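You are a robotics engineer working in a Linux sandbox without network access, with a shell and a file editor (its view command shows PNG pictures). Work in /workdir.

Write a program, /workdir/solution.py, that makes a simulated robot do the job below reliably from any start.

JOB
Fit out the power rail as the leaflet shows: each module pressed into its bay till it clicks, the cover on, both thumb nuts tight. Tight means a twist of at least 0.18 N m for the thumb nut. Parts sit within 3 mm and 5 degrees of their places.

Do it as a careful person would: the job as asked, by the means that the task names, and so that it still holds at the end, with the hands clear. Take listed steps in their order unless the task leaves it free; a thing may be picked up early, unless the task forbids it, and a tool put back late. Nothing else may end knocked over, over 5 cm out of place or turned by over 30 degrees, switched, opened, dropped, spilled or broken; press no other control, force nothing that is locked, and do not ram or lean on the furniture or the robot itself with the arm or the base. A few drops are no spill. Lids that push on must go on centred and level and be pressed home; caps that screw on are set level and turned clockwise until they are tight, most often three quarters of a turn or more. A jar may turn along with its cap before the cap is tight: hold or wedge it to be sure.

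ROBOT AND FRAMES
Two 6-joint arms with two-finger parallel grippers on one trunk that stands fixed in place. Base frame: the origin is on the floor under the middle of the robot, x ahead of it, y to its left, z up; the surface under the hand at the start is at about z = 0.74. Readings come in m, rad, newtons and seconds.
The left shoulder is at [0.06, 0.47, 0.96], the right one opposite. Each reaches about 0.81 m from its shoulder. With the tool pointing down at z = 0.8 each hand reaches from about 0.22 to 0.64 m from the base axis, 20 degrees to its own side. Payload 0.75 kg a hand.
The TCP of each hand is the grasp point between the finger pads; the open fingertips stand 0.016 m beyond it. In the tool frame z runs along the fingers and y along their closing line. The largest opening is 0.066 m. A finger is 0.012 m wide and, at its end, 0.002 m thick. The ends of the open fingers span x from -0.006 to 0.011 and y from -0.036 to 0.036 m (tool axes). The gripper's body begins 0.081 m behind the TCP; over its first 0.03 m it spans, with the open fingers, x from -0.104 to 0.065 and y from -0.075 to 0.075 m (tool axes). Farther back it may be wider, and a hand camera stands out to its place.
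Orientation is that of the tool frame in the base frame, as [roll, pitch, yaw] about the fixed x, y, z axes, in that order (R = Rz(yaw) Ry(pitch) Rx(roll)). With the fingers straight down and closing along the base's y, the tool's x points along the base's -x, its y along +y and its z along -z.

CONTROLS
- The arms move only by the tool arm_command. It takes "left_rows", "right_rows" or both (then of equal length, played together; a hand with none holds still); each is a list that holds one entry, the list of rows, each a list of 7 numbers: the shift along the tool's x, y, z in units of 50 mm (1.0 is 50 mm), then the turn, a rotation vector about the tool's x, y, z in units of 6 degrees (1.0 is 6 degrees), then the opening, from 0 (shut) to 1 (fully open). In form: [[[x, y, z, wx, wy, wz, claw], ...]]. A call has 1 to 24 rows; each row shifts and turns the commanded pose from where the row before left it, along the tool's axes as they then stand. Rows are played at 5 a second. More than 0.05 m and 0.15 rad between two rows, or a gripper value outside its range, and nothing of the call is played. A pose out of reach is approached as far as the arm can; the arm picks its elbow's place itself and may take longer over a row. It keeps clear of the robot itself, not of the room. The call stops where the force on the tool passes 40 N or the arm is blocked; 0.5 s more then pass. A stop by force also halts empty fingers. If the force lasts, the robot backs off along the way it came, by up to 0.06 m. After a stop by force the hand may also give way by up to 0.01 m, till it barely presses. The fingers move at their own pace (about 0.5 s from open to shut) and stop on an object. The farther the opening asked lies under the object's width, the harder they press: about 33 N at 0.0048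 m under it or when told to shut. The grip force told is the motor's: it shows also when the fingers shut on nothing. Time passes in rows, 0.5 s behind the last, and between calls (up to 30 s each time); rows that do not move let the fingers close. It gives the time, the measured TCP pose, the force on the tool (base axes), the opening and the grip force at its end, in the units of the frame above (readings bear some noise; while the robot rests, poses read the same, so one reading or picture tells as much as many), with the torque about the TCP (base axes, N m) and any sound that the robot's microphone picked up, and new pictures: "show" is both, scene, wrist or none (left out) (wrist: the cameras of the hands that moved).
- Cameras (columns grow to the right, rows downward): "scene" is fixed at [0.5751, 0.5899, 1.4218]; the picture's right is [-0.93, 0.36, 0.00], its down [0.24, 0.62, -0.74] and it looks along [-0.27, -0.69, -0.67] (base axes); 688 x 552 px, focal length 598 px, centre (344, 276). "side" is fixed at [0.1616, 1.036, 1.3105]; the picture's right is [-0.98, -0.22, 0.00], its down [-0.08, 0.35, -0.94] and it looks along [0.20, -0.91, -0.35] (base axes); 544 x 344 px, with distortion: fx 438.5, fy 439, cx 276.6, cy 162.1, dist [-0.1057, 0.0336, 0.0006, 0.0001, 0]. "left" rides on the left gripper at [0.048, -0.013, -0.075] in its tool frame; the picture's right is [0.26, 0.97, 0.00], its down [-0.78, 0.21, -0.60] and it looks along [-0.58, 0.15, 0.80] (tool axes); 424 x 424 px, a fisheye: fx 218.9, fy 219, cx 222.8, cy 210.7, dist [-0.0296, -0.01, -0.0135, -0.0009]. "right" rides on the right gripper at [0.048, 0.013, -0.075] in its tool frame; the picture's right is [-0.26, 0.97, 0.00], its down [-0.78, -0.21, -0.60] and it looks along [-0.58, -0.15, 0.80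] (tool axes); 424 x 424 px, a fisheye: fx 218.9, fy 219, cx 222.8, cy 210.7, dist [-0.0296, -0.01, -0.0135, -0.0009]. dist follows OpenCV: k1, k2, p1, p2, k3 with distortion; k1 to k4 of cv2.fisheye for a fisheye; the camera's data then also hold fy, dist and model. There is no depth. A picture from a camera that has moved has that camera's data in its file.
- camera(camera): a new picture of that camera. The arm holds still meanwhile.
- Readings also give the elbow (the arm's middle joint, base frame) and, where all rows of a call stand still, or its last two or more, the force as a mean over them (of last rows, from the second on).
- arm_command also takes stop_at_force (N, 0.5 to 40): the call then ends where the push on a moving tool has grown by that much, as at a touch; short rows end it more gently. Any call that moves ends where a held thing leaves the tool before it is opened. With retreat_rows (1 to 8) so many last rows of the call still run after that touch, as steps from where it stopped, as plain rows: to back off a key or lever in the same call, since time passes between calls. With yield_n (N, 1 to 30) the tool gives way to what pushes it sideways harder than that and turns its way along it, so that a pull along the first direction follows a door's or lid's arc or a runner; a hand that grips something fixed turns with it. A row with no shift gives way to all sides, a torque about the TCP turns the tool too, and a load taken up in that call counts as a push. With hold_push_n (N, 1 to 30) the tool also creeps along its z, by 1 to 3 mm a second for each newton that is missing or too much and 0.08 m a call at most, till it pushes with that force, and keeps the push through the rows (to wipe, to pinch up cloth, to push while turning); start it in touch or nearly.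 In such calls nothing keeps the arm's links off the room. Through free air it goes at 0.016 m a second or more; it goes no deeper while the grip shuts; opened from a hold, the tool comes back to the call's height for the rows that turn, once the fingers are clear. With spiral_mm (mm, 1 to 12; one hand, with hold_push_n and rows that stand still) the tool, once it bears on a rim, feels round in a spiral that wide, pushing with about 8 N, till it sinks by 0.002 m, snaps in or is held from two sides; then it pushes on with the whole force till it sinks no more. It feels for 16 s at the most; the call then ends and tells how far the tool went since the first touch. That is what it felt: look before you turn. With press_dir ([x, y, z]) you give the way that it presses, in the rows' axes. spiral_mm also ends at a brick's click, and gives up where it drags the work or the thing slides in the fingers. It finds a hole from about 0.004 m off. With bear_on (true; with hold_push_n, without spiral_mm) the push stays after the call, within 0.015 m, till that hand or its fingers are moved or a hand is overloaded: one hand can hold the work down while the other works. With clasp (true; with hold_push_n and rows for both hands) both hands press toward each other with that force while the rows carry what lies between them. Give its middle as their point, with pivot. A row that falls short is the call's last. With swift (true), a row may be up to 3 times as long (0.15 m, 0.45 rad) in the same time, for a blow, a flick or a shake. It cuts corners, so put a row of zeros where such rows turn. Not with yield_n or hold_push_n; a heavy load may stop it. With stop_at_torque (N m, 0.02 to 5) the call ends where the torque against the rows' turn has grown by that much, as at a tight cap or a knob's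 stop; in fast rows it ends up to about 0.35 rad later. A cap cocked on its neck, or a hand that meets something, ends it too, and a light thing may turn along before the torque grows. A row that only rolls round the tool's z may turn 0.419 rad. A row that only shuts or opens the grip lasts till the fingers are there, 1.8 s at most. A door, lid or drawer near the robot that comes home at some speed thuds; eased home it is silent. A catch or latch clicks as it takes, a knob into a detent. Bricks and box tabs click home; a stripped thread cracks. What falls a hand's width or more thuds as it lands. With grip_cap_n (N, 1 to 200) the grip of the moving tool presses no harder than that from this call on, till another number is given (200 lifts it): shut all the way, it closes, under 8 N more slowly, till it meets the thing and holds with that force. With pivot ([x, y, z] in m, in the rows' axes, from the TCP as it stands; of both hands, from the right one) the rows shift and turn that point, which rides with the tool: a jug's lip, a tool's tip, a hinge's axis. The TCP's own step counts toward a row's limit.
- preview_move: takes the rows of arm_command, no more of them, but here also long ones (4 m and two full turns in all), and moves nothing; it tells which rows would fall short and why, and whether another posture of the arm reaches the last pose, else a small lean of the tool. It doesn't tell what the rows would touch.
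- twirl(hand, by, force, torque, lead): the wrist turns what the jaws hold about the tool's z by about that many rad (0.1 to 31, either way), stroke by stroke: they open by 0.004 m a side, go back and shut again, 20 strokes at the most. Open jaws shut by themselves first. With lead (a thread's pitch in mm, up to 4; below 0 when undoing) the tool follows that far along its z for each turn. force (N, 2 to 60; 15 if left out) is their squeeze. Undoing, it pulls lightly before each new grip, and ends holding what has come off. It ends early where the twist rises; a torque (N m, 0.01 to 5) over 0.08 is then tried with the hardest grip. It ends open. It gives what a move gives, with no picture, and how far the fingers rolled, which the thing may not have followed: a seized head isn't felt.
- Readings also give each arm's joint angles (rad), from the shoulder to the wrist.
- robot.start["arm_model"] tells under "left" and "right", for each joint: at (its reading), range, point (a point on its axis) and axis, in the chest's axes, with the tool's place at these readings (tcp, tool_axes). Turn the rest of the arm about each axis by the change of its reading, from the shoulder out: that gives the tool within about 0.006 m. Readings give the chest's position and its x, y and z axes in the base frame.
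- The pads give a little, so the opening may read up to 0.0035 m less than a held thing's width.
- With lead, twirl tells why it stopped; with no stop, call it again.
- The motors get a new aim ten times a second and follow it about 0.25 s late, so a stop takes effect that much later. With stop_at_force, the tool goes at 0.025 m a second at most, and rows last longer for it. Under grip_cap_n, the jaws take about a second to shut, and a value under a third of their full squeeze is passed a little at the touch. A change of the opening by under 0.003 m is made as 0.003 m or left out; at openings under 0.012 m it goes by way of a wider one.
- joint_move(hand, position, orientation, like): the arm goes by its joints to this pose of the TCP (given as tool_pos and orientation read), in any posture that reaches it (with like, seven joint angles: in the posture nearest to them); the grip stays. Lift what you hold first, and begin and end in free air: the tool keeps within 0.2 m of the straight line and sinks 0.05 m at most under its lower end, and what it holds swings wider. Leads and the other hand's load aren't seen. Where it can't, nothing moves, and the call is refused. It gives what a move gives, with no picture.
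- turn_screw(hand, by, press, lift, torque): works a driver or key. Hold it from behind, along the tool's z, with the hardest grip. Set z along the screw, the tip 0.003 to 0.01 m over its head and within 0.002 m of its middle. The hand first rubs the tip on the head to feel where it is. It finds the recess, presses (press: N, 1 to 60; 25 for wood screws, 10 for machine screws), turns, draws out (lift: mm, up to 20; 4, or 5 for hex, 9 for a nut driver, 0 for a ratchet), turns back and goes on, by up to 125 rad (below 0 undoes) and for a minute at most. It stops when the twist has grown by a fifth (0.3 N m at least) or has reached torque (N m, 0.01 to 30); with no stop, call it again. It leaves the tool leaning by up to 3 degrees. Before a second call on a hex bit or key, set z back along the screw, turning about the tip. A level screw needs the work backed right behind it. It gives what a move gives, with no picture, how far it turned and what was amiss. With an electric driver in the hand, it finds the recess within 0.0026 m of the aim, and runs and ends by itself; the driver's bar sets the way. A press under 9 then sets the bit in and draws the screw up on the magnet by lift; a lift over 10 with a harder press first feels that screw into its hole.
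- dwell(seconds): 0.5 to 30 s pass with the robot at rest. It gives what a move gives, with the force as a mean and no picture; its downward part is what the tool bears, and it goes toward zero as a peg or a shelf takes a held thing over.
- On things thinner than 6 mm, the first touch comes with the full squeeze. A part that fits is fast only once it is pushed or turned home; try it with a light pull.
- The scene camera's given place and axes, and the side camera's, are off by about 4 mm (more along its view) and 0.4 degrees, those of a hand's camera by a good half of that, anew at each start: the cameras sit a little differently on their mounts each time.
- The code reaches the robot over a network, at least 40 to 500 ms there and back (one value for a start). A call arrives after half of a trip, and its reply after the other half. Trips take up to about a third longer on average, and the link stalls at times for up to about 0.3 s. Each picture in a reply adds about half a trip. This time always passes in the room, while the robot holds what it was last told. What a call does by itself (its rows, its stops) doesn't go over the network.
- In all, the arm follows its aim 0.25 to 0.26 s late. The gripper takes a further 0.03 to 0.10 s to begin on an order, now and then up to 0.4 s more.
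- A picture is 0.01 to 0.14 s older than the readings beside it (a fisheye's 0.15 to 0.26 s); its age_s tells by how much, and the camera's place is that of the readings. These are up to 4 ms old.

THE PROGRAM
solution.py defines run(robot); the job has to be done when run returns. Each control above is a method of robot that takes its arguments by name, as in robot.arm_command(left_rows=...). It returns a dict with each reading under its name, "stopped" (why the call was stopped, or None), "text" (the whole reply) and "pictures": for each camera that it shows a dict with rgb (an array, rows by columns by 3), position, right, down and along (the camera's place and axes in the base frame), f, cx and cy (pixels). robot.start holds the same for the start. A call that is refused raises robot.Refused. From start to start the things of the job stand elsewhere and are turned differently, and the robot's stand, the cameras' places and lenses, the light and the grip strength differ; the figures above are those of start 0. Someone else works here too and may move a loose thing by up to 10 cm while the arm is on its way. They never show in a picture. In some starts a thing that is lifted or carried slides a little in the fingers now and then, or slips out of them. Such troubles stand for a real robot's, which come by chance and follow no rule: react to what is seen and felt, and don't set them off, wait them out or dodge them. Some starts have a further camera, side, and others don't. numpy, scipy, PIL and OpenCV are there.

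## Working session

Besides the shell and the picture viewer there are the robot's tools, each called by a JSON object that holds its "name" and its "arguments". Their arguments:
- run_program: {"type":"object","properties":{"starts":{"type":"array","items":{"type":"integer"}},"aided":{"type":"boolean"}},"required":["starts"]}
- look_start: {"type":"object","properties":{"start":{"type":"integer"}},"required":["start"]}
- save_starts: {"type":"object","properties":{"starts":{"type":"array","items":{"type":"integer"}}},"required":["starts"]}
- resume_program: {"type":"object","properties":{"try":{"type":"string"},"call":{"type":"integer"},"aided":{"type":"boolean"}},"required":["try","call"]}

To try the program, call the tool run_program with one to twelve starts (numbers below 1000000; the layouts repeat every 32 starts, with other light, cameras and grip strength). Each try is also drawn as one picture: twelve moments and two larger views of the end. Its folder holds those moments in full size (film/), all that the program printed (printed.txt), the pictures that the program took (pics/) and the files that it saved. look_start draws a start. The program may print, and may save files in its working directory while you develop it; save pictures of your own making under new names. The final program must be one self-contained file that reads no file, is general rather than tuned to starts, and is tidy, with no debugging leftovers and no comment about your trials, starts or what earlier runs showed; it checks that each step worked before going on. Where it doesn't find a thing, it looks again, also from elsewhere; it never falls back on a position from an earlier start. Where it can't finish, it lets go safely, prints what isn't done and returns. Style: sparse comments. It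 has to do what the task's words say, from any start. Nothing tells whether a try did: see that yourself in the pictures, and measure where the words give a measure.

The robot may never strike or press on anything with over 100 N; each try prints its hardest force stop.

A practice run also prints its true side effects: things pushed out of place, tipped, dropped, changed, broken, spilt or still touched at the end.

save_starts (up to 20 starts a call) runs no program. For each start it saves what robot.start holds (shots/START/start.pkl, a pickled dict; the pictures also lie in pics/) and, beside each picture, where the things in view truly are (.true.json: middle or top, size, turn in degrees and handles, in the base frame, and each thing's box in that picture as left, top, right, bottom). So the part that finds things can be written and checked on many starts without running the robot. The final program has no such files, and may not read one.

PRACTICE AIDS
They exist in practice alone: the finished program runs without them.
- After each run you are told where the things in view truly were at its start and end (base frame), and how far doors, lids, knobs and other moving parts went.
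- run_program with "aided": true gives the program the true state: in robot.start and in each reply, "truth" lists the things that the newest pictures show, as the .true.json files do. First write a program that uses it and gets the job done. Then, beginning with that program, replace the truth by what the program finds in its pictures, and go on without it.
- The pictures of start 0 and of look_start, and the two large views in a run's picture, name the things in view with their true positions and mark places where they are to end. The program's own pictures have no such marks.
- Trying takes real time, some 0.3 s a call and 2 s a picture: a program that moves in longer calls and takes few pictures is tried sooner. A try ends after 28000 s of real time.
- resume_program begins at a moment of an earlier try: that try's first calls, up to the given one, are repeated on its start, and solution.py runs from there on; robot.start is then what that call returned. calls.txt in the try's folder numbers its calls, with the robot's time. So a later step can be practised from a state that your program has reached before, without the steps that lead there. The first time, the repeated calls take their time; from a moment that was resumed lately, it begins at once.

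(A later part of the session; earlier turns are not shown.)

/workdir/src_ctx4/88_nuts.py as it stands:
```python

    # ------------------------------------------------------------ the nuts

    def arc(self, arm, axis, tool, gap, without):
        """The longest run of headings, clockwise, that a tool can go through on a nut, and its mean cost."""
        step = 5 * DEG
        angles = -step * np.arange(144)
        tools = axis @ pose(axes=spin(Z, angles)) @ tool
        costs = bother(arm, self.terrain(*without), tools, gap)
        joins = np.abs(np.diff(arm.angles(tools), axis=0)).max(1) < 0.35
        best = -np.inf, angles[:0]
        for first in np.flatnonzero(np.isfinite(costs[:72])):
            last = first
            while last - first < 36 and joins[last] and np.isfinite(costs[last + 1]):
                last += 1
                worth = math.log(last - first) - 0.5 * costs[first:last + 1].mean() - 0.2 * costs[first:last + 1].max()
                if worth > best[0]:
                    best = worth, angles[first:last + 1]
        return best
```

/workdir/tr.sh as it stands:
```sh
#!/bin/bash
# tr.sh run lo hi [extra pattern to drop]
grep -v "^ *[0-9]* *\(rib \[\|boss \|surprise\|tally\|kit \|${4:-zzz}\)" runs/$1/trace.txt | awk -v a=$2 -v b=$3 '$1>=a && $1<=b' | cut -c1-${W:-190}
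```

```bash
cd /workdir && cat src/85_job.py src/87_cover.py
```

```text
# ---------------------------------------------------------------- the job

class Fitter(Handler):
    def find_rail(self, picture, arm=None):
        """The rail's pose as this picture shows it."""
        others = self.things(self.rail)
        if arm and arm.load:
            others.append(Thing("", arm.load.shape, picture.tool @ arm.grip))
        fit = refit(picture, self.rail.shape, self.rail.T, leeway(2.5, (0.3, 0.3, 0.8)), others)
        note("rail", fit.score, fit.count, offset(fit.T, self.rail.T) * U)  # DEV
        keep(picture, self.rail if self.rail.shape is RAIL else Thing("closed", CLOSED, None), fit, others, "rail")  # DEV
        if fit.score < 0.45:
            raise Trouble("the rail is not where it was")
        self.move_rail(fit.T)
        return fit.T

    def look_at_rail(self):
        """Finds the rail from a distance, also where it has been moved."""
        target = place(self.rail.T) + Z * RIM * MM
        nearest = self.nearest_arm(target)
        for arm in (nearest, self.other(nearest)):
            picture = self.view(arm, target, 0.22, 0, 30 * DEG, self.things())
            if picture is None:
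                continue
            others = self.things(self.rail)
            fit = refit(picture, self.rail.shape, self.rail.T, leeway(4, (0.5, 0.5, 1.5)), others)
            if fit.score < 0.5:
                guesses = nudged(self.rail.T, random.normal(size=(30000, 6)) * leeway((45, 45, 2), (0.3, 0.3, 10)))
                far = search([picture], self.rail.shape, guesses, leeway(3, 1), spreads=(6, 4, 3, 2))
                fit = far if far.score > fit.score + 0.05 else fit
            note("rail from afar", fit.score, fit.count, offset(fit.T, self.rail.T) * U)  # DEV
            keep(picture, self.rail if self.rail.shape is RAIL else Thing("closed", CLOSED, None), fit, others, "rail")  # DEV
            if fit.score > 0.4:
                self.move_rail(fit.T)
                return
        raise Trouble("the rail is not in sight")

    def measure(self, arm):
        """The rail's pose and the held part's place in the hand, from one picture."""
        picture = arm.shoot()
        self.check_grip(arm, picture)
        return self.find_rail(picture, arm)

    def part_for(self, name, home):
        """The nearest part of that name that is not fitted elsewhere."""
        free = [part for part in self.parts if part.name == name and (part.seat is None or apart(part.seat, home)[0] < 0.04)]
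        return min(free, key=lambda part: np.inf if part.T is None else apart(part.T, self.rail.T @ home)[0])

    def sits(self, part, home):
        """Finds the part and tells whether it already sits over its home."""
        self.find(part)
        found = inv(self.rail.T) @ part.T
        miss = place(found) - place(home)
        guided = norm(miss[:2]) < 5 * MM and miss[2] < part.travel and tilt(found) < 10 * DEG
        part.seat = shifted(home, Z * max(miss[2], 0)) if guided else None
        return guided

    def fingertips_on(self, point, gap, headings):
        """The arm, its pose and its fingertip's corner that suit best to press on a point."""
        headings, leans = (v.ravel() for v in np.meshgrid(headings, np.arange(-45, 70, 5) * DEG))
        axes = self.rail.T[:3, :3] @ tool_axes(headings, leans)
        corners = TIP + np.outer(np.sign(leans), X * 5.25 * MM)
        tools = pose(point - (axes @ corners[..., None])[..., 0], axes)
        terrain = self.terrain()
        costs = np.array([bother(arm, terrain, shifted(tools, Z * 4 * MM), gap) + leans ** 2 + 0.2 * (leans < 0)
                          + 10 * np.maximum(arm.angles(tools)[:, 1] - 1.0, 0) + 0.3 * (norm(place(arm.T) - point) > 0.15)
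                          for arm in self.arms])
        if not np.isfinite(costs.min()):
            raise Trouble("no hand can press there")
        hand, best = np.unravel_index(costs.argmin(), costs.shape)
        note("fingertips", self.arms[hand].side, costs.min(), headings[best] / DEG, leans[best] / DEG)  # DEV
        return self.arms[hand], tools[best], corners[best]

    # ------------------------------------------------------------ a rail that stands too far off

    def awkwardness(self, rails):
        """The strain at the worst bay, for each pose of the rail."""
        grasps, price = Module("white").grasps()
        usual = (grasps[:, 2, 2] < -0.45) & (grasps[:, 2, 0] < 0.01)
        tools = rails[:, None, None] @ pose((np.outer(BAYS, X) + Z * RIM) * MM)[:, None] @ grasps[usual]
        return np.min([arm.strain(tools) + price[usual] for arm in self.arms], (0, 3)).max(1)

    def walk_rail(self, stud, goal):
        """Takes the rail by a stud and swings that end over to its goal."""
        here, there = (apply(T, np.array([stud, 0, STUD_TOP - 6]) * MM) for T in (self.rail.T, goal))
        move, gap = (there - here) * [1, 1, 0], 30 * MM
        if norm(move) < 10 * MM:
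            return
        headings, leans = (v.ravel() * DEG for v in np.meshgrid(np.arange(-90, 91, 10), np.arange(0, 61, 5)))
        axes = tool_axes(headings, leans)
        tools, terrain = pose(here - axes @ NIP, axes), self.terrain()
        costs = np.array([bother(arm, terrain, tools, gap) + bother(arm, self.terrain(self.rail), shifted(tools, move), gap)
                          + 0.3 * leans ** 2 for arm in self.arms])
        if not np.isfinite(costs.min()):
            raise Trouble("no hand can move the rail")
        hand, best = np.unravel_index(costs.argmin(), costs.shape)
        arm, on_rail = self.arms[hand], inv(self.rail.T) @ tools[best]
        note("walk", arm.side, costs.min(), headings[best] / DEG, leans[best] / DEG, move * 1e3)  # DEV
        self.take_turn(arm)
        arm.open(gap)
        self.travel(arm, shifted(tools[best], Z * 25 * MM))
        tool = self.find_rail(arm.shoot()) @ on_rail
        arm.go(tool, 6 * MM)
        arm.settle(tool, MM, 2)
        arm.open(0)
        note("   gap", arm.gap * 1e3, offset(arm.T, tool) * U, arm.force)  # DEV
        if arm.gap > 2 * MM:
            arm.follow(arm.line(shifted(tool, Z * 4 * MM), shifted(tool, move + Z * 4 * MM), 4 * MM), free=False)
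            note("   moved", offset(arm.T, tool) * U, arm.force)  # DEV
            arm.go(shifted(tool, move), 2 * MM, free=False)
            note("   down", offset(arm.T, tool) * U, arm.force)  # DEV
            swing = np.cross(self.rail.T[:3, 0], move) / (2.15 * stud * MM)
            self.move_rail(shifted(turned(self.rail.T, swing, here), move))
        arm.follow(arm.T, free=False, rest=0)
        arm.open(gap)
        arm.go(shifted(arm.T, Z * 30 * MM))
        self.look_at_rail()

    def bring_rail_near(self):
        """Where a bay is at the end of the arms' reach, moves the rail a few centimetres on its board."""
        if self.awkwardness(self.rail.T[None])[0] < 0.8:
            return
        along, back, yaw = (v.ravel() for v in np.meshgrid(range(-20, 21, 10), range(-40, 1, 8), range(-10, 11, 2)))
        shifts = np.stack([along, back, 0 * yaw], 1) * MM
        rails = self.board @ pose(shifts - BOARD_AT, spin(Z, yaw * DEG))
        footprint = np.array(list(itertools.product(np.linspace(-142, 142, 30), (-29, 0, 29), [3]))) * MM
        free = (self.terrain(self.rail).headroom(apply(rails, footprint), 12 * MM) > 0) & (norm(shifts) < 41 * MM)
        costs = np.where(free, self.awkwardness(rails) + 2 * norm(shifts) + 0.02 * np.abs(yaw), np.inf)
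        note("rail goal", costs.min(), shifts[costs.argmin()] * 1e3, yaw[costs.argmin()])  # DEV
        if np.isfinite(costs.min()):
            for stud in sorted(STUDS, key=lambda stud: stud * yaw[costs.argmin()]):
                self.walk_rail(stud, rails[costs.argmin()])

    # ------------------------------------------------------------ the modules

    def slot_in(self, arm, mouth):
        """Dips the module's near front corner into the bay and slides it into the bay's corner, where the rest follows."""
        lead, centre = np.array([-arm.outward, -1.0, 0.0]), place(arm.grip)
        # About the closing line the module gives way in the fingers, which adds to the slant.
        axis = np.cross(Z, lead) * (4.0 - np.abs(arm.grip[1, :3]))

        def tool(forward, height, slant, twist=0.0):
            slanted = turned(np.eye(4), (axis * slant + Z * twist) * DEG, lead * 22.5 * MM)
            return mouth @ shifted(slanted, (lead * forward + Z * height) * MM) @ inv(arm.grip)

        def depth():
            return -(inv(mouth) @ arm.T @ arm.grip)[2, 3]

        arm.go(tool(-2.2, 3, 1), 5 * MM)
        arm.settle(tool(-2.2, 3, 1), MM, 2)
        note("   start", offset(arm.T, tool(-2.2, 3, 1)) * U)  # DEV
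        for marks in ([(-2.2, -3, 1), (1.6, -4.5, 1), (1.0, -7, 0.8)], [(1.5, -7, 0.8, 1.5), (1.5, -7, 0.8, -1.5), (1.0, -7, 0.8)]):
            marks = [arm.T] + [tool(*mark) for mark in marks]
            path = np.concatenate([arm.line(a, b, 1.5 * MM) for a, b in zip(marks, marks[1:])])
            arm.bear(path, np.outer(np.minimum(np.arange(len(path)) / 3, 2.5), -Z), centre)
            note("   step", offset(inv(mouth) @ arm.T @ arm.grip, np.eye(4)) * U, arm.force)  # DEV
            if depth() > 2.5 * MM:
                break
        arm.bear(arm.line(arm.T, tool(0, -min(9, depth() / MM + 5), 0), 1.5 * MM), -3 * Z, centre)
        note("   level", offset(inv(mouth) @ arm.T @ arm.grip, np.eye(4)) * U, arm.force)  # DEV
        if 2.5 * MM < depth() < 7 * MM:
            arm.bear(arm.line(arm.T, tool(0, -9, 0), 1.5 * MM), -6 * Z, centre)
        note("   end", offset(inv(mouth) @ arm.T @ arm.grip, np.eye(4)) * U, arm.force)  # DEV
        if depth() < 4 * MM:
            return False
        self.check_grip(arm, arm.shoot())
        corners = apply(inv(mouth) @ arm.T @ arm.grip, arm.load.shape.solids()[0][::2])
        note("   corners", corners[:, 2] * 1e3)  # DEV
        return corners[:, 2].max() < -3 * MM

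    def insert(self, part, bay):
        """Leaves the module standing in its bay."""
        mouth = pose(np.array([bay, 0, RIM]) * MM)
        arm = self.fetch(part, self.rail.T @ mouth)
        self.travel(arm, self.rail.T @ shifted(mouth, Z * 10 * MM) @ inv(arm.grip))
        for _ in range(4):
            rail = self.measure(arm)
            distance, angle = apart(rail @ mouth, arm.T @ arm.grip)
            if distance > 25 * MM or angle > 20 * DEG:
                raise Trouble(f"the {part.name} is not held as it was")
            if self.slot_in(arm, rail @ mouth):
                self.let_go(arm, part.width + 4 * MM)
                part.seat = shifted(mouth, -Z * 10 * MM)
                part.T = self.rail.T @ part.seat
                return
            arm.go(shifted(arm.T, Z * (rail[2, 3] + (RIM + 8) * MM - (arm.T @ arm.grip)[2, 3])), 3 * MM, free=False)
            arm.go(rail @ shifted(mouth, Z * 8 * MM) @ inv(arm.grip), 3 * MM)
        part.tally -= 2
        raise Trouble(f"the {part.name} does not go into its bay")

    def height_in_bay(self, arm, part):
        """How far the module stands above its bay's floor."""
        picture = arm.shoot()
        rail = self.find_rail(picture)
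        home = pose(place(part.seat) * [1, 0, 0] + Z * FLOOR * MM)
        fit = refit(picture, part.shape, rail @ shifted(home, Z * 6 * MM), leeway((0.8, 0.8, 8), (1.2, 1.2, 0.6)), self.things(part))
        miss = offset(inv(rail) @ fit.T, home)
        note("in bay", fit.score, fit.count, miss * U)  # DEV
        keep(picture, part, fit, self.things(part), "bay")  # DEV
        if fit.score < 0.4:
            raise Trouble(f"the {part.name} is not in its bay")
        part.seat = shifted(home, Z * max(miss[2], 0))
        part.T = self.rail.T @ part.seat
        return miss[2]

    def press_home(self, part):
        gap = 28 * MM if part.colour == "red" else 0.0
        headings = np.arange(70, 111, 10) if part.colour == "red" else np.arange(0, 180, 10)
        top = Z * MODULE_TOP * MM
        arm, tool, corner = self.fingertips_on(apply(part.T, top), gap, headings * DEG)
        on_top = inv(part.T) @ tool
        self.take_turn(arm)
        self.travel(arm, shifted(tool, Z * 12 * MM))
        height = self.height_in_bay(arm, part)
        arm.open(gap)
        above, latch = (shifted(part.T @ on_top, Z * z) for z in (4 * MM, min(LATCH * MM - height, 0)))
        arm.go(above, 5 * MM)
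        arm.settle(above, MM, 2)
        arm.bear(arm.line(above, latch, 2 * MM), -3 * Z, corner)
        outward = unit((place(latch) - arm.chain.shoulder) * [1, 1, 0])
        force = 8.0
        for sway in (0, 0, 0, 0, 0, 0, 5, -5, 0):
            force += min(7, 34 - arm.force[2])
            finished = arm.bear(shifted(latch, Z * (arm.T[2, 3] - latch[2, 3])), sway * outward - force * Z, corner, rest=2)
            note("push", force, sway, offset(arm.T, latch) * U, arm.force, arm.force @ outward)  # DEV
            if "snap" in arm.heard or not finished or arm.T[2, 3] < latch[2, 3] - 7.5 * MM:
                break
        arm.go(shifted(arm.T, Z * 18 * MM), 6 * MM, free=False)
        arm.open(28 * MM)
        return self.height_in_bay(arm, part) < 3 * MM

    def fit_module(self, colour, bay):
        home = pose(np.array([bay, 0, FLOOR]) * MM)
        part = self.part_for(colour + " module", home)
        if not self.sits(part, home):
            self.insert(part, bay)
        if not any(self.press_home(part) for _ in range(2)):
            raise Trouble(f"the {part.name} does not click home")

    # ------------------------------------------------------------ the cover

    def take_cover(self):
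        cover = self.cover
        tools, price = cover.grasps()
        for _ in range(4):
            terrain, choices = self.terrain(), []
            for arm, end, turn in itertools.product(self.arms, (np.eye(4), HALF_TURN), (np.eye(4), HALF_TURN)):
                goal = self.rail.T @ shifted(turn, Z * STUD_TOP * MM)
                cost = (bother(arm, terrain, shifted(cover.T @ end @ tools, Z * 3 * MM), cover.opening) + price
                        + bother(arm, terrain, goal @ tools, cover.width + 4 * MM) + 3 * apart(cover.T @ end, goal)[1])
                choices.append((cost.min(), arm, cover.T @ end, tools[cost.argmin()], turn))
            cost, arm, cover.T, tool, turn = min(choices, key=lambda choice: choice[0])
            note("cover plan", arm.side, cost, 180 - tilt(tool) / DEG)  # DEV
            if not np.isfinite(cost):
                raise Trouble("no hand can take the cover")
            if self.pick(arm, cover, cover.T @ tool):
                return arm, turn
        raise Trouble("the cover cannot be taken")

    def thread_cover(self, arm, turn):
        """Lowers the held end over its stud, then swings the far end to and fro till it sinks over the other."""
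        holes = np.outer(STUDS, X * MM)
        rail, near = self.measure(arm) @ turn, apply(arm.grip, holes[0])

        def tool(height, far, yaw=0.0, aside=0.0):
            slope = (height - far) / (STUDS[1] - STUDS[0])
            cover = shifted(turned(np.eye(4), Y * slope + Z * yaw * DEG, holes[0]), (Z * height + aside) * MM)
            return rail @ cover @ inv(arm.grip)

        def heights():
            return apply(inv(rail) @ arm.T @ arm.grip, holes)[:, 2] / MM

        def bear(marks, force):
            marks = [arm.T] + marks
            arm.bear(np.concatenate([arm.line(a, b, 1.5 * MM) for a, b in zip(marks, marks[1:])]), -force * Z, near)
            note("   cover", (apply(inv(rail) @ arm.T @ arm.grip, holes) - holes) * 1e3, arm.force)  # DEV

        arm.go(tool(STUD_TOP + 3, STUD_TOP + 10), 6 * MM)
        arm.settle(tool(STUD_TOP + 3, STUD_TOP + 10), 0.6 * MM, 2)
        note("   start", (apply(inv(rail) @ arm.T @ arm.grip, holes) - holes) * 1e3, arm.force)  # DEV
        bear([tool(STUD_TOP - 4, STUD_TOP + 5)], 0.5)
        for radius in (1.2, 2.2):
            if heights()[0] > STUD_TOP - 2.5:
                bear([tool(STUD_TOP - 3, STUD_TOP + 6, 0, radius * way) for way in spin(Z, np.arange(9) * math.pi / 4)[..., 0]], 1.5)
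        if heights()[0] > STUD_TOP - 2.5:
            return False
        low = STUD_TOP - 6
        for sweep in (0.8, 1.6):
            bear([tool(low, STUD_TOP + 2 - k, sweep * math.sin(k * math.pi / 4) * min(1, 2.5 - k / 4)) for k in range(9)], 1.0)
            self.check_grip(arm, arm.shoot())
            note("   heights", heights())  # DEV
            if heights()[1] < STUD_TOP - 3:
                return True
        return False

    def put_cover_on(self):
        arm, turn = self.take_cover()
        for _ in range(4):
            self.travel(arm, self.rail.T @ shifted(turn, Z * (STUD_TOP + 35) * MM) @ inv(arm.grip))
            if self.thread_cover(arm, turn):
                self.let_go(arm, self.cover.width + 5 * MM)
                self.cover.seat = pose(Z * BLOCK * MM)
                self.move_rail(self.rail.T)
                return
            arm.go(shifted(arm.T, Z * 20 * MM), 4 * MM, free=False)
        raise Trouble("the cover does not go over the studs")

    def cover_ends(self):
        """How far the cover's holes are from their places on the rail."""
        home, holes = self.rail.T @ pose(Z * BLOCK * MM), np.outer(STUDS, X * MM)
        picture = self.view(self.nearest_arm(place(home)), place(home), 0.18, 0, 40 * DEG, self.things())
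        if picture is None:
            raise Trouble("the cover cannot be seen")
        others = self.things(self.cover)
        fit = refit(picture, COVER, shifted(home, Z * 3 * MM), leeway((2, 2, 5), (2, 1, 0.6)), others)
        keep(picture, self.cover, fit, others, "seat")  # DEV
        ends = apply(inv(home) @ fit.T, holes) - holes
        note("cover seat", fit.score, fit.count, ends * 1e3)  # DEV
        if fit.score < 0.4:
            raise Trouble("the cover is not on the rail")
        self.cover.T = fit.T
        return ends

    def fit_cover(self):
        cover = self.cover
        if not self.sits(cover, pose(Z * BLOCK * MM)):
            self.put_cover_on()
        for _ in range(3):
            heights = self.cover_ends()[:, 2]
            if heights.max() < 3.5 * MM:
                self.rail.shape, self.parts = CLOSED, [part for part in self.parts if isinstance(part, Nut)]
                cover.T = cover.seat = None
                return
            point = apply(cover.T, np.array([0.86 * STUDS[heights.argmax()], 0, COVER_TOP]) * MM)
            arm, tool, corner = self.fingertips_on(point, 0.0, np.arange(70, 111, 10) * DEG)
            self.take_turn(arm)
            arm.open(0)
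            self.travel(arm, shifted(tool, Z * 10 * MM))
            arm.bear(arm.line(arm.T, shifted(tool, -Z * 5 * MM), 3 * MM), -5 * Z, corner)
            arm.go(shifted(tool, Z * 25 * MM), 6 * MM, free=False)
            arm.open(cover.opening)
        raise Trouble("the cover does not go right down")
```

```bash
cd /workdir && cat src/88_nuts.py src/90_run.py dev.py devnote.py
```

```text
    # ------------------------------------------------------------ the nuts

    SPREAD = 42 * MM

    def make_room(self, nut):
        """Moves a nut that could not well be taken once the rail is full."""
        found = apply(inv(self.rail.T), nut.centre)
        if abs(found[0]) > 0.2 or abs(found[1]) > 0.1:
            return
        self.find(nut)
        goal = self.rail.T @ pose(np.array([STUDS[int(found[0] > 0)], 0, STUD_TOP]) * MM)
        self.rail.shape = CLOSED
        later = Plan(self, nut, goal)
        self.rail.shape = RAIL
        if later.first_grasp()[0] > Plan(self, nut, goal).first_grasp()[0] + 0.9:
            arm, _ = self.take(nut, goal)
            self.put_down(arm, later.best_rest(arm)[1])

    def arc(self, arm, terrain, axis, tool):
        """The best clockwise run of the tool round an upright axis: its worth, first heading and span."""
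        step = 5 * DEG
        tools = axis @ pose(axes=spin(Z, -step * np.arange(108))) @ tool
        costs = bother(arm, terrain, tools, self.SPREAD)
        costs[1:][np.abs(np.diff(arm.angles(tools), axis=0)).max(1) > 0.35] = np.inf
        runs = [(first, costs[first:first + count]) for first in range(72) for count in range(1, 35)]
        return max((math.log(len(run)) - 0.5 * run.mean() - 0.3 * run.max(), -step * first, step * (len(run) - 1))
                   for first, run in runs)

    def stroke(self, arm, centre, span):
        """Turns the hand clockwise round the centre."""
        path = turned(arm.T, np.outer(np.linspace(0, -span, math.ceil(span / 0.14) + 1), Z), centre)
        arm.bear(path, -1.5 * Z, apply(inv(arm.T), centre))

    def steps_round(self, arm, centre, span):
        return turned(arm.T, np.outer(-np.arange(7 * DEG, span, 7 * DEG), Z), centre)

    def idle_twist(self, arm, centre, span):
        """What the twist reads in a stroke through the air."""
        twists = []
        for T in self.steps_round(arm, centre, min(span, 45 * DEG)):
            arm.follow(T)
            twists.append(arm.twist)
        note("   idle", np.array(twists))  # DEV
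        return np.median(twists)

    def felt_stroke(self, arm, centre, span, idle):
        """A stroke in short steps that ends a little after the twist has risen. Tells the greatest twist."""
        point, twists = apply(inv(arm.T), centre), []
        for T in self.steps_round(arm, centre, span):
            finished = arm.bear(T, -1.5 * Z, point)
            twists.append(arm.twist - idle)
            if not finished or max(twists[:-4], default=0) > 0.15:
                break
        note("   twists", np.array(twists), arm.gap * 1e3)  # DEV
        return max(twists)

    def feel_onto_stud(self, arm, top, way):
        """Rests the held nut on the stud beside its hole, then slides it to and fro. Tells whether it sank."""
        across = unit((top @ inv(arm.grip))[:3, 1] * [1, 1, 0]) * way

        def tool(height, along, aside=0.0):
            return shifted(top, (Z * height + across * along + np.cross(Z, across) * aside) * MM) @ inv(arm.grip)

        def height():
            return (arm.T[2, 3] - tool(0, 0)[2, 3]) / MM

        def bear(*marks):
            marks = [arm.T, *marks]
            arm.bear(np.concatenate([arm.line(a, b, 0.8 * MM) for a, b in zip(marks, marks[1:])]), -2.5 * Z, place(arm.grip))
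            note("   feel", offset(arm.T, tool(0, 0)) * U, arm.force)  # DEV

        arm.go(tool(3, -3.5), 4 * MM)
        arm.settle(tool(3, -3.5), MM, 2)
        note("   start", offset(arm.T, tool(0, 0)) * U, arm.force, across)  # DEV
        bear(tool(-1.5, -3.5))
        bear(tool(height() - 1, -3.5))
        rest, along = height(), -2.5
        for aside in (0, 1.2, -1.2, 2.4, -2.4):
            bear(tool(height() - 1, along, aside), tool(height() - 1, -along, aside))
            along = -along
            if height() < rest - 1.2:
                bear(tool(height() - 1, 0, aside))
                return height() < rest - 1.9
        return False

    def start_nut(self, nut, home):
        """Sets the nut on its stud and gives it a first turn."""
        top = shifted(home, Z * (STUD_TOP * MM - home[2, 3]))
        arm = self.fetch(nut, self.rail.T @ top)
        _, heading, span = self.arc(arm, self.terrain(), self.rail.T @ top, inv(arm.grip))
        note("first arc", heading / DEG, span / DEG, "lean", 180 - tilt(arm.grip) / DEG)  # DEV
        top = top @ pose(axes=spin(Z, heading))
        self.travel(arm, self.rail.T @ shifted(top, Z * 12 * MM) @ inv(arm.grip))
        for way in SIDES * 2:
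            sank = self.feel_onto_stud(arm, self.measure(arm) @ top, way)
            rail = self.measure(arm)
            miss = place(inv(rail) @ arm.T @ arm.grip) - place(top)
            note("   on stud", sank, miss * 1e3, tilt(arm.T @ arm.grip) / DEG)  # DEV
            if miss[2] < (-2 if sank else -4) * MM and norm(miss[:2]) < 2.5 * MM:
                break
            arm.go(shifted(arm.T, Z * 14 * MM), 3 * MM, free=False)
        else:
            raise Trouble("the thumb nut does not go onto its stud")
        upright = rail @ shifted(top, Z * miss[2])
        arm.bear(upright @ inv(arm.grip), -1.5 * Z, place(arm.grip))
        arm.load, nut.T, nut.seat = None, upright, shifted(top, -Z * 3.5 * MM)
        self.stroke(arm, nut.centre, span)
        arm.open(self.SPREAD)
        arm.go(shifted(arm.T, Z * 25 * MM))

    def height_on_stud(self, arm, nut, home):
        """How far the nut stands above the cover."""
        picture = arm.shoot()
        rail = self.find_rail(picture)
        others = self.things(nut)
        fit = refit(picture, NUT, rail @ nut.seat, leeway((1, 1, 1.5), 2), others)
        miss = place(inv(rail) @ fit.T) - place(home)
        note("nut", fit.score, fit.count, miss * 1e3, tilt(inv(rail) @ fit.T) / DEG)  # DEV
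        keep(picture, nut, fit, others, "nut")  # DEV
        if fit.score < 0.4 or norm(miss[:2]) > 3 * MM:
            raise Trouble("the thumb nut is not on its stud")
        nut.seat = shifted(home, Z * max(miss[2], 0))
        nut.T = pose(place(fit.T), self.rail.T[:3, :3])
        return miss[2]

    def screw_down(self, nut, home):
        """Runs the nut down stroke by stroke, and on till the fingers have slipped on it under a firm twist."""
        terrain, tools = self.terrain(nut), shifted(nut.grasps()[0], Z * MM)
        tools = tools[(tools[:, 0, 2] > -0.01) & (tools[:, 2, 2] < -0.7)]
        choices = [(self.arc(arm, terrain, self.rail.T @ home, tool), arm, tool) for arm in self.arms for tool in tools]
        (_, heading, span), arm, tool = max(choices, key=lambda choice: choice[0])
        note("arc", arm.side, heading / DEG, span / DEG, "lean", 180 - tilt(tool) / DEG)  # DEV
        if span < 20 * DEG:
            raise Trouble("no hand can turn the thumb nut")

        def around(turn, lift):
            return pose(place(nut.T) + Z * lift * MM, self.rail.T[:3, :3] @ spin(Z, heading - turn)) @ tool

        def swing_back():
            turn = apart(arm.T, around(0, 0))[1]
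            arm.follow(around(np.linspace(turn, 0, math.ceil(turn / 0.14) + 1), 6))

        self.take_turn(arm)
        arm.open(self.SPREAD)
        self.travel(arm, around(0, 20))
        idle, firm = self.idle_twist(arm, nut.centre, span), 0
        for _ in range(math.ceil(8 * 2 * math.pi / span) + 4):
            swing_back()
            height = self.height_on_stud(arm, nut, home)
            arm.go(around(0, 0), 4 * MM)
            arm.settle(around(0, 0), 2.2 * MM, 2)
            note("   at", offset(arm.T, around(0, 0)) * U)  # DEV
            arm.open(0)
            gripped = abs(arm.gap - nut.width + 1.5 * MM) < 2.5 * MM
            if gripped and height > 0.6 * MM:
                self.stroke(arm, nut.centre, span)
            elif gripped:
                twist = self.felt_stroke(arm, nut.centre, span, idle)
                firm += int(twist > TIGHT + 0.03) + int(twist > TIGHT + 0.1)
            note("   stroke", arm.twist, firm, offset(arm.T, around(apart(arm.T, around(0, 0))[1], 0))[:3] * 1e3, arm.gap * 1e3)  # DEV
            gripped = gripped and arm.gap > 20 * MM
            arm.open(self.SPREAD)
            if not gripped:
                raise Trouble("the fingers do not hold the thumb nut")
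            if firm >= 3:
                arm.go(shifted(arm.T, Z * 25 * MM))
                return
        raise Trouble("the thumb nut does not come tight")

    def fit_nut(self, stud):
        home = pose(np.array([stud, 0, BLOCK + COVER_TOP]) * MM)
        nut = self.part_for("thumb nut", home)
        if not self.sits(nut, home):
            self.start_nut(nut, home)
        self.screw_down(nut, home)

    # ------------------------------------------------------------ going on after trouble

    def withdraw(self):
        """Lifts the hands and puts down what they hold."""
        for arm in self.arms:
            if arm.T[2, 3] < BOARD_TOP + 0.12:
                arm.go(shifted(arm.T, Z * 40 * MM), 8 * MM, free=False)
            if arm.load:
                self.put_aside(arm)
            arm.open(max(arm.gap, self.SPREAD))

    def attempt(self, step, *arguments):
        self.setbacks = 0
        for tries_left in range(7, -1, -1):
            try:
                if tries_left < 7:
                    self.withdraw()
                    self.look_at_rail()
                return step(*arguments)
            except Trouble as trouble:
                note("TROUBLE", trouble)  # DEV
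                if not tries_left:
                    raise
                print(f"Trying again, as {trouble}.")
                self.setbacks += 1

    def prepare(self):
        for part in self.parts:
            if part.T is None:
                self.seek(part)
        self.bring_rail_near()
        for part in self.parts:
            if isinstance(part, Nut):
                self.make_room(part)

    def stand_back(self):
        """Leaves the hands empty and clear. What cannot be put aside is lowered till it touches."""
        try:
            self.withdraw()
        except Trouble:
            for arm in self.arms:
                if arm.load:
                    arm.load = None
                    arm.go(shifted(arm.T, Z * (BOARD_TOP + 10 * MM - arm.T[2, 3])), 6 * MM, free=False, stop_at_force=12)
                    arm.open(WIDEST)
                    arm.go(shifted(arm.T, Z * 60 * MM))
        for arm in self.arms if self.leaflet else ():
            self.park(arm)


def run(robot):
    fitter = Fitter(robot)
    todo = [(f"the {colour} module of bay {k + 1}", fitter.fit_module, colour, BAYS[k]) for k, colour in enumerate(ORDER)]
    todo += [("the cover", fitter.fit_cover), ("the left thumb nut", fitter.fit_nut, STUDS[0]),
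             ("the right thumb nut", fitter.fit_nut, STUDS[1])]
    try:
        fitter.survey()
        fitter.attempt(fitter.prepare)
        checkpoint(fitter, "survey")  # DEV
        while todo:
            fitter.attempt(*todo[0][1:])
            todo.pop(0)
            checkpoint(fitter, f"done{7 - len(todo)}")  # DEV
        print("The modules are home, the cover is on and both thumb nuts are tight.")
    except (Trouble, robot.Refused) as trouble:
        print(f"Stopped, as {trouble}. Not done: {', '.join(step[0] for step in todo)}.")
    try:
        fitter.stand_back()
    except (Trouble, robot.Refused) as trouble:
        print(f"The hands are not back at rest, as {trouble}.")


# ---- development harness
import pickle, time, traceback, os, sys
np.set_printoptions(precision=2, suppress=True, linewidth=200)
U = np.array([1e3] * 3 + [1 / DEG] * 3)
exec(open('/workdir/devnote.py').read())
class Recorder:
    def __init__(s, robot):
        s.robot, s.start, s.Refused, s.log, s.t = robot, robot.start, robot.Refused, [], time.time()
        s.log.append(('start', {}, s.slim(robot.start))); s.inside = s.base = 0
    def slim(s, r):
        r = dict(r)
        r['pictures'] = {k: {**p, 'rgb': cv2.imencode('.png', np.asarray(p['rgb']))[1]} for k, p in r.get('pictures', {}).items() if k in ('left', 'right')}
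        return r
    def __getattr__(s, name):
        if name.startswith('__'): raise AttributeError(name)
        def call(**kw):
            t = time.time(); r = getattr(s.robot, name)(**kw); s.inside += time.time() - t
            s.log.append((name, kw, s.slim(r)))
            if name == 'camera' and r.get('truth'):
                note('  TRUE', *[f"{t['name'][-6:]} {t.get('centre')} {t.get('yaw'), t.get('tilt')}" for t in r['truth'] if t['name'] in ('thumb nut', 'power rail')])
            if r.get('stopped'): note('  STOP', r['stopped'][:200])
            for l in r.get('text', '').split('\n'):
                if not l.startswith(('left', 'right', 'clock', 'chest')) and 'stops so far' not in l and l.strip() and name != 'camera' and l not in str(r.get('stopped')): note('  TEXT', l[:200])
            return r
        return call
def checkpoint(b, label):
    d = dict(closed=b.rail.shape is CLOSED, call=len(REC.log) - 1 + REC.base, start={k: v for k, v in REC.start.items() if k != 'pictures'}, pics=REC.log[0][2]['pictures'], board=b.board,
             things=[{k: v for k, v in vars(t).items() if k != 'shape'} for t in (b.rail, b.cover, b.leaflet, *b.parts)],
             arms=[{**{k: v for k, v in vars(a).items() if k not in ('robot', 'chain', 'load', 'reply')}, 'reply': {k: v for k, v in a.reply.items() if k != 'pictures'},
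                    'load': a.load and [b.cover, *b.parts].index(a.load) + 1} for a in b.arms])
    pickle.dump(d, open(f'ck_{label}.pkl', 'wb')); note('CHECKPOINT', label)
def restore(cls, robot, file):
    d = pickle.load(open('/workdir/runs/' + file, 'rb'))
    robot.start = {**d['start'], 'pictures': {k: {**p, 'rgb': cv2.imdecode(p['rgb'], 1)} for k, p in d['pics'].items()}}; robot.base = d['call']
    robot.log[0] = ('start', {}, robot.slim(robot.start))
    b = cls(robot); b.board = d['board']
    things = [Thing('', CLOSED if d.get('closed') else RAIL, None), Cover(), Thing('', LEAFLET, None)] + [Nut() if 'nut' in t['name'] else Module(t['name'].split()[0]) for t in d['things'][3:]]
    for t, v in zip(things, d['things']): vars(t).update(v)
    b.rail, b.cover, b.leaflet, *b.parts = things
    for a, v in zip(b.arms, d['arms']): vars(a).update(v); a.load = v['load'] and [b.cover, *b.parts][v['load'] - 1]
    return b
_run = run
def run(robot):
    global REC, TRACE
    REC = Recorder(robot); TRACE = open('trace.txt', 'w')
    try: _run(REC)
    except Exception: print(traceback.format_exc()[-900:]); note(traceback.format_exc())
    print('calls', len(REC.log) - 1, 'pictures', sum(e[0] == 'camera' for e in REC.log), 'real', round(time.time() - REC.t), 'in calls', round(REC.inside), 'cpu', round(time.process_time()), 'clock', [e[2]['clock'] for e in REC.log if 'clock' in e[2]][-1])
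    pickle.dump(REC.log, open('log.pkl', 'wb')); pickle.dump(KEPT, open('kept.pkl', 'wb'))
def fmt(a):
    if isinstance(a, (float, np.floating)): return f'{a:.2f}'
    if isinstance(a, np.ndarray): return '[' + ' '.join(f'{v:.2f}' if abs(v) < 10 else f'{v:.1f}' for v in a.ravel()) + ']'
    return str(a)
TRACE = None
def note(*a):
    line = ' '.join(map(fmt, a))
    if TRACE: TRACE.write(f'{len(REC.log) - 1 + REC.base:4d} {line}\n'); TRACE.flush()
    else: print(line)
def show(T, part=None):
    c = apply(T, part.middle) if part else place(T)
    return f'({c[0]*1e3:.1f} {c[1]*1e3:.1f} {c[2]*1e3:.1f} tilt {tilt(T)/DEG:.1f} yaw {math.atan2(T[1,0],T[0,0])/DEG:.1f})'
KEPT = []
def kind(t): return 'nut' if 'nut' in t.name else (t.name.split() or [''])[0]
def keep(picture, part, fit, others, tag):
    if TRACE: KEPT.append(dict(call=len(REC.log) - 1, tag=tag, kind=kind(part), T=fit.T, score=fit.score, cam=picture.T, tool=picture.tool, mask=cv2.imencode('.png', picture.mask)[1],
        others=[(kind(o), o.T) for o in others]))
```

```bash
cd /workdir && cat runs/024_start37/printed.txt | tail -30; W=170 ./tr.sh 024_start37 100 215 "   step\|   level\|   start\|   end\|push"
```

```text
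Trying again, as the white module does not go into its bay.
Trying again, as the rail is not where it was.
Trying again, as the rail is not where it was.
Trying again, as the thumb nut does not go onto its stud.
Trying again, as there is no spot for the thumb nut.
Trying again, as there is no spot for the thumb nut.
Trying again, as there is no spot for the thumb nut.
Trying again, as there is no spot for the thumb nut.
Trying again, as there is no spot for the thumb nut.
Trying again, as there is no spot for the thumb nut.
Stopped, as there is no spot for the thumb nut. Not done: the left thumb nut, the right thumb nut.
calls 461 pictures 85 real 1233 in calls 1173 cpu 56 clock 963.7
 102 at grasp [-0.73 -0.09 -3.10 0.57 0.63 0.07] [0.50 0.80 1.20]
 103 gap 44.00 [-1.60 -0.69 -4.95 0.73 0.61 -0.34] [-3.30 2.61 2.45]
 105 grip 0.68 0.67 88 [0.33 0.03 -0.41 -0.48 -0.01 0.19] [0.00 -0.00 -0.01 -0.00 -0.00 0.01] gap 44.00
 105 next inf 3.94
 108 put down (474.2 99.7 772.5 tilt 0.2 yaw -149.8) [-0.54 1.11 2.02 0.08 0.16 -0.39] [-7.90 6.70 5.80]
 111 plan white module right 0.44 lean 50.00 closing [-0.00 -1.00 0.00] rests 680
 115 sight white module 0.84 112 contrast 0.12 (474.1 101.4 773.6 tilt 0.2 yaw -150.0) moved [-0.08 1.72 1.08]
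 119 at grasp [-0.44 -0.27 0.86 -0.55 -0.23 0.53] [1.70 2.20 2.10]
 120 gap 44.00 [-1.03 -0.67 -0.53 -0.57 -0.11 0.52] [-0.45 0.70 4.15]
 122 grip 0.57 0.57 85 [-0.37 0.05 0.10 -0.05 -0.21 0.28] [-0.03 0.01 0.04 -0.00 -0.07 0.02] gap 44.00
 122 next 0.04 3.22
 125 grip 0.62 0.61 84 [0.52 0.23 -0.44 0.05 -0.08 -0.14] [-0.03 0.01 -0.00 -0.01 -0.05 -0.02] gap 44.00
 125 rail 0.71 92 [-0.05 0.54 1.16 -0.03 -0.04 0.16]
 135 grip 0.60 0.60 83 [0.25 -0.04 -0.33 0.15 0.24 -0.03] [0.04 -0.02 -0.00 0.02 0.08 0.03] gap 44.00
 135 rail 0.74 90 [-0.13 -0.01 -0.27 -0.05 0.00 0.12]
 144 grip 0.61 0.61 84 [-0.04 -0.01 -0.08 -0.04 0.25 0.05] [0.02 -0.01 0.01 0.01 0.07 -0.01] gap 44.00
 144 rail 0.72 88 [-0.31 -0.15 0.17 -0.10 -0.01 0.03]
 153 grip 0.61 0.61 84 [0.07 -0.02 -0.01 0.08 -0.09 -0.05] [-0.02 -0.00 -0.00 -0.01 -0.05 -0.00] gap 44.00
 153 rail 0.75 89 [0.12 0.32 0.20 -0.05 -0.04 0.09]
 160 TROUBLE the white module does not go into its bay
 164 put down (605.7 -299.8 772.5 tilt 0.2 yaw -119.8) [0.03 2.31 3.07 0.39 -0.28 0.12] [-8.70 -1.60 8.60]
 171 rail from afar 0.82 489 [1.21 -0.77 -1.51 0.07 -0.21 -0.44]
 173 sight white module 0.74 120 contrast 0.63 (605.8 -297.9 774.4 tilt 0.6 yaw 60.7) moved [0.07 1.88 1.85]
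 173 plan white module right 3.23 lean 10.00 closing [-0.00 -1.00 0.00] rests 680
 176 sight white module 0.76 133 contrast 0.59 (604.9 -297.2 774.5 tilt 0.4 yaw 60.7) moved [-0.88 0.69 0.12]
 178 at grasp [-0.21 0.28 -0.68 -0.09 0.02 0.09] [1.70 0.70 1.70]
 179 gap 44.00 [-0.20 0.28 -1.18 0.00 -0.04 0.09] [-0.06 -0.36 5.36]
 181 grip 0.76 0.76 94 [0.20 -0.10 0.26 -0.03 0.60 0.21] [0.02 -0.00 0.03 -0.00 0.07 0.00] gap 44.00
 181 next inf 3.22
 183 put down (541.7 -300.0 772.5 tilt 0.2 yaw 150.2) [0.85 0.09 1.77 0.00 -0.27 0.15] [3.10 1.10 8.60]
 186 plan white module right 0.22 lean 50.00 closing [-0.00 -1.00 0.00] rests 680
 189 sight white module 0.81 111 contrast 0.12 (544.3 -300.4 774.7 tilt 0.5 yaw 150.2) moved [2.57 -0.37 2.15]
 193 at grasp [-0.41 -0.02 -1.03 -0.22 0.24 0.19] [-2.20 -1.40 2.00]
 194 gap 44.00 [-0.10 0.47 -1.02 -0.19 0.21 0.35] [-2.01 -1.92 2.78]
 196 grip 0.62 0.62 84 [-0.37 0.06 0.32 -0.01 -0.50 0.31] [-0.03 0.01 0.04 -0.01 -0.07 0.01] gap 44.00
 196 next 0.05 3.22
 199 grip 0.66 0.66 84 [0.07 -0.02 -0.01 0.04 -0.15 -0.09] [-0.01 -0.00 0.00 -0.00 -0.05 -0.00] gap 44.00
 199 rail 0.75 90 [-1.00 0.68 1.54 -0.05 -0.03 0.21]
 207 grip 0.37 0.73 84 [-0.39 0.22 2.30 -0.05 0.33 -0.11] [-2.84 -0.03 0.52 -0.21 -9.11 0.15] gap 44.00
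 207 rail 0.76 92 [-0.09 0.14 -0.26 -0.05 -0.03 0.07]
 213 grip 0.72 0.74 67 [-0.11 -0.15 0.19 0.14 -0.35 -0.10] [-0.15 0.02 0.07 -0.03 -0.29 0.07] gap 44.00
 213    corners [-10.5 -10.6 -10.8 -10.9]
```

```bash
cd /workdir && grep -n "tally\|rib \[" runs/024_start37/trace.txt | awk '{ $1=""; print }' | cut -c1-150 | sed -n 1,70p; W=170 ./tr.sh 024_start37 85 100 "   step\|   level\|   start\|   end\|push"
```

```text
 26 rib [0.19 0.48 0.43] 534.35 [0.68 0.52 0.52]
 26 rib [0.17 0.20 0.19] 288.62 [0.65 0.49 0.58]
 26 rib [0.17 0.23 0.14] 338.09 [0.37 0.46 0.81]
 26 rib [0.04 0.06 0.01] 316.64 [-0.07 0.54 0.84]
 26 rib [0.47 0.27 0.43] 380.81 [-0.53 0.44 0.73]
 26 rib [0.68 0.34 0.66] 267.41 [0.06 0.34 0.94]
 55 rib [0.04 0.16 0.12] 156.17 [0.05 0.40 0.91]
 55 tally 0.44 (447.6 -294.0 773.5 tilt 0.0 yaw -94.4)
 59 tally 0.44 (448.4 -293.7 774.6 tilt 0.0 yaw -94.9)
 94 rib [0.19 0.31 0.08] 154.65 [0.02 0.38 0.92]
 94 tally 0.07 (478.0 145.9 773.7 tilt 0.0 yaw 77.6)
 98 tally 0.07 (478.2 146.3 773.5 tilt 0.0 yaw 77.8)
 115 tally 0.07 (474.1 101.4 773.6 tilt 0.0 yaw -150.0)
 173 rib [0.90 0.21 0.18] 148.14 [0.00 0.50 0.87]
 173 tally 2.96 (605.8 -297.9 774.4 tilt 0.0 yaw 60.7)
 176 tally 2.96 (604.9 -297.2 774.5 tilt 0.0 yaw 60.7)
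 189 tally 2.96 (544.3 -300.4 774.7 tilt 0.0 yaw 150.2)
 229 rib [0.81 0.13 0.26] 150.01 [-0.05 0.48 0.88]
 229 tally 0.62 (466.4 -364.8 774.4 tilt 0.0 yaw 175.4)
 233 tally 0.62 (468.3 -365.3 774.9 tilt 0.0 yaw 175.2)
 279 rib [0.67 0.17 0.08] 151.79 [0.06 0.50 0.86]
 279 tally 1.15 (558.6 221.1 772.3 tilt 0.0 yaw 13.4)
 283 tally 1.15 (558.8 221.8 772.6 tilt 0.0 yaw 13.2)
 299 tally 1.15 (401.6 61.3 764.5 tilt 5.3 yaw -104.7)
 326 rib [0.12 0.09 0.32] 151.81 [-0.04 0.51 0.86]
 326 tally 1.55 (570.5 -172.5 797.9 tilt 0.0 yaw -91.2)
 348 tally 1.55 (568.7 -172.8 782.3 tilt 0.0 yaw -91.0)
 365 tally 0 (481.4 37.8 766.4 tilt 0.0 yaw -90.2)
 369 tally 0 (482.4 -199.6 766.4 tilt 0.0 yaw 90.3)
 392 tally 0.00 (655.1 164.3 750.9 tilt 38.2 yaw -106.4)
 395 tally 0.00 (656.4 164.7 749.9 tilt 37.3 yaw -13.1)
  88   TEXT heard: snap
  91 rail 0.86 303 [-0.36 0.20 -0.07 -0.08 0.03 0.01]
  91 in bay 0.79 92 [-0.06 0.02 1.73 1.22 0.33 -0.03]
  91 CHECKPOINT done1
  94 sight white module 0.71 120 contrast 0.54 (478.0 145.9 773.7 tilt 0.4 yaw -102.4) moved [-1.10 -0.82 -0.84]
  94 plan white module left 3.93 lean 0.00 closing [-1.00 0.00 0.00] rests 680
  98 sight white module 0.75 120 contrast 0.45 (478.2 146.3 773.5 tilt 0.6 yaw 77.8) moved [0.21 0.35 -0.15]
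```

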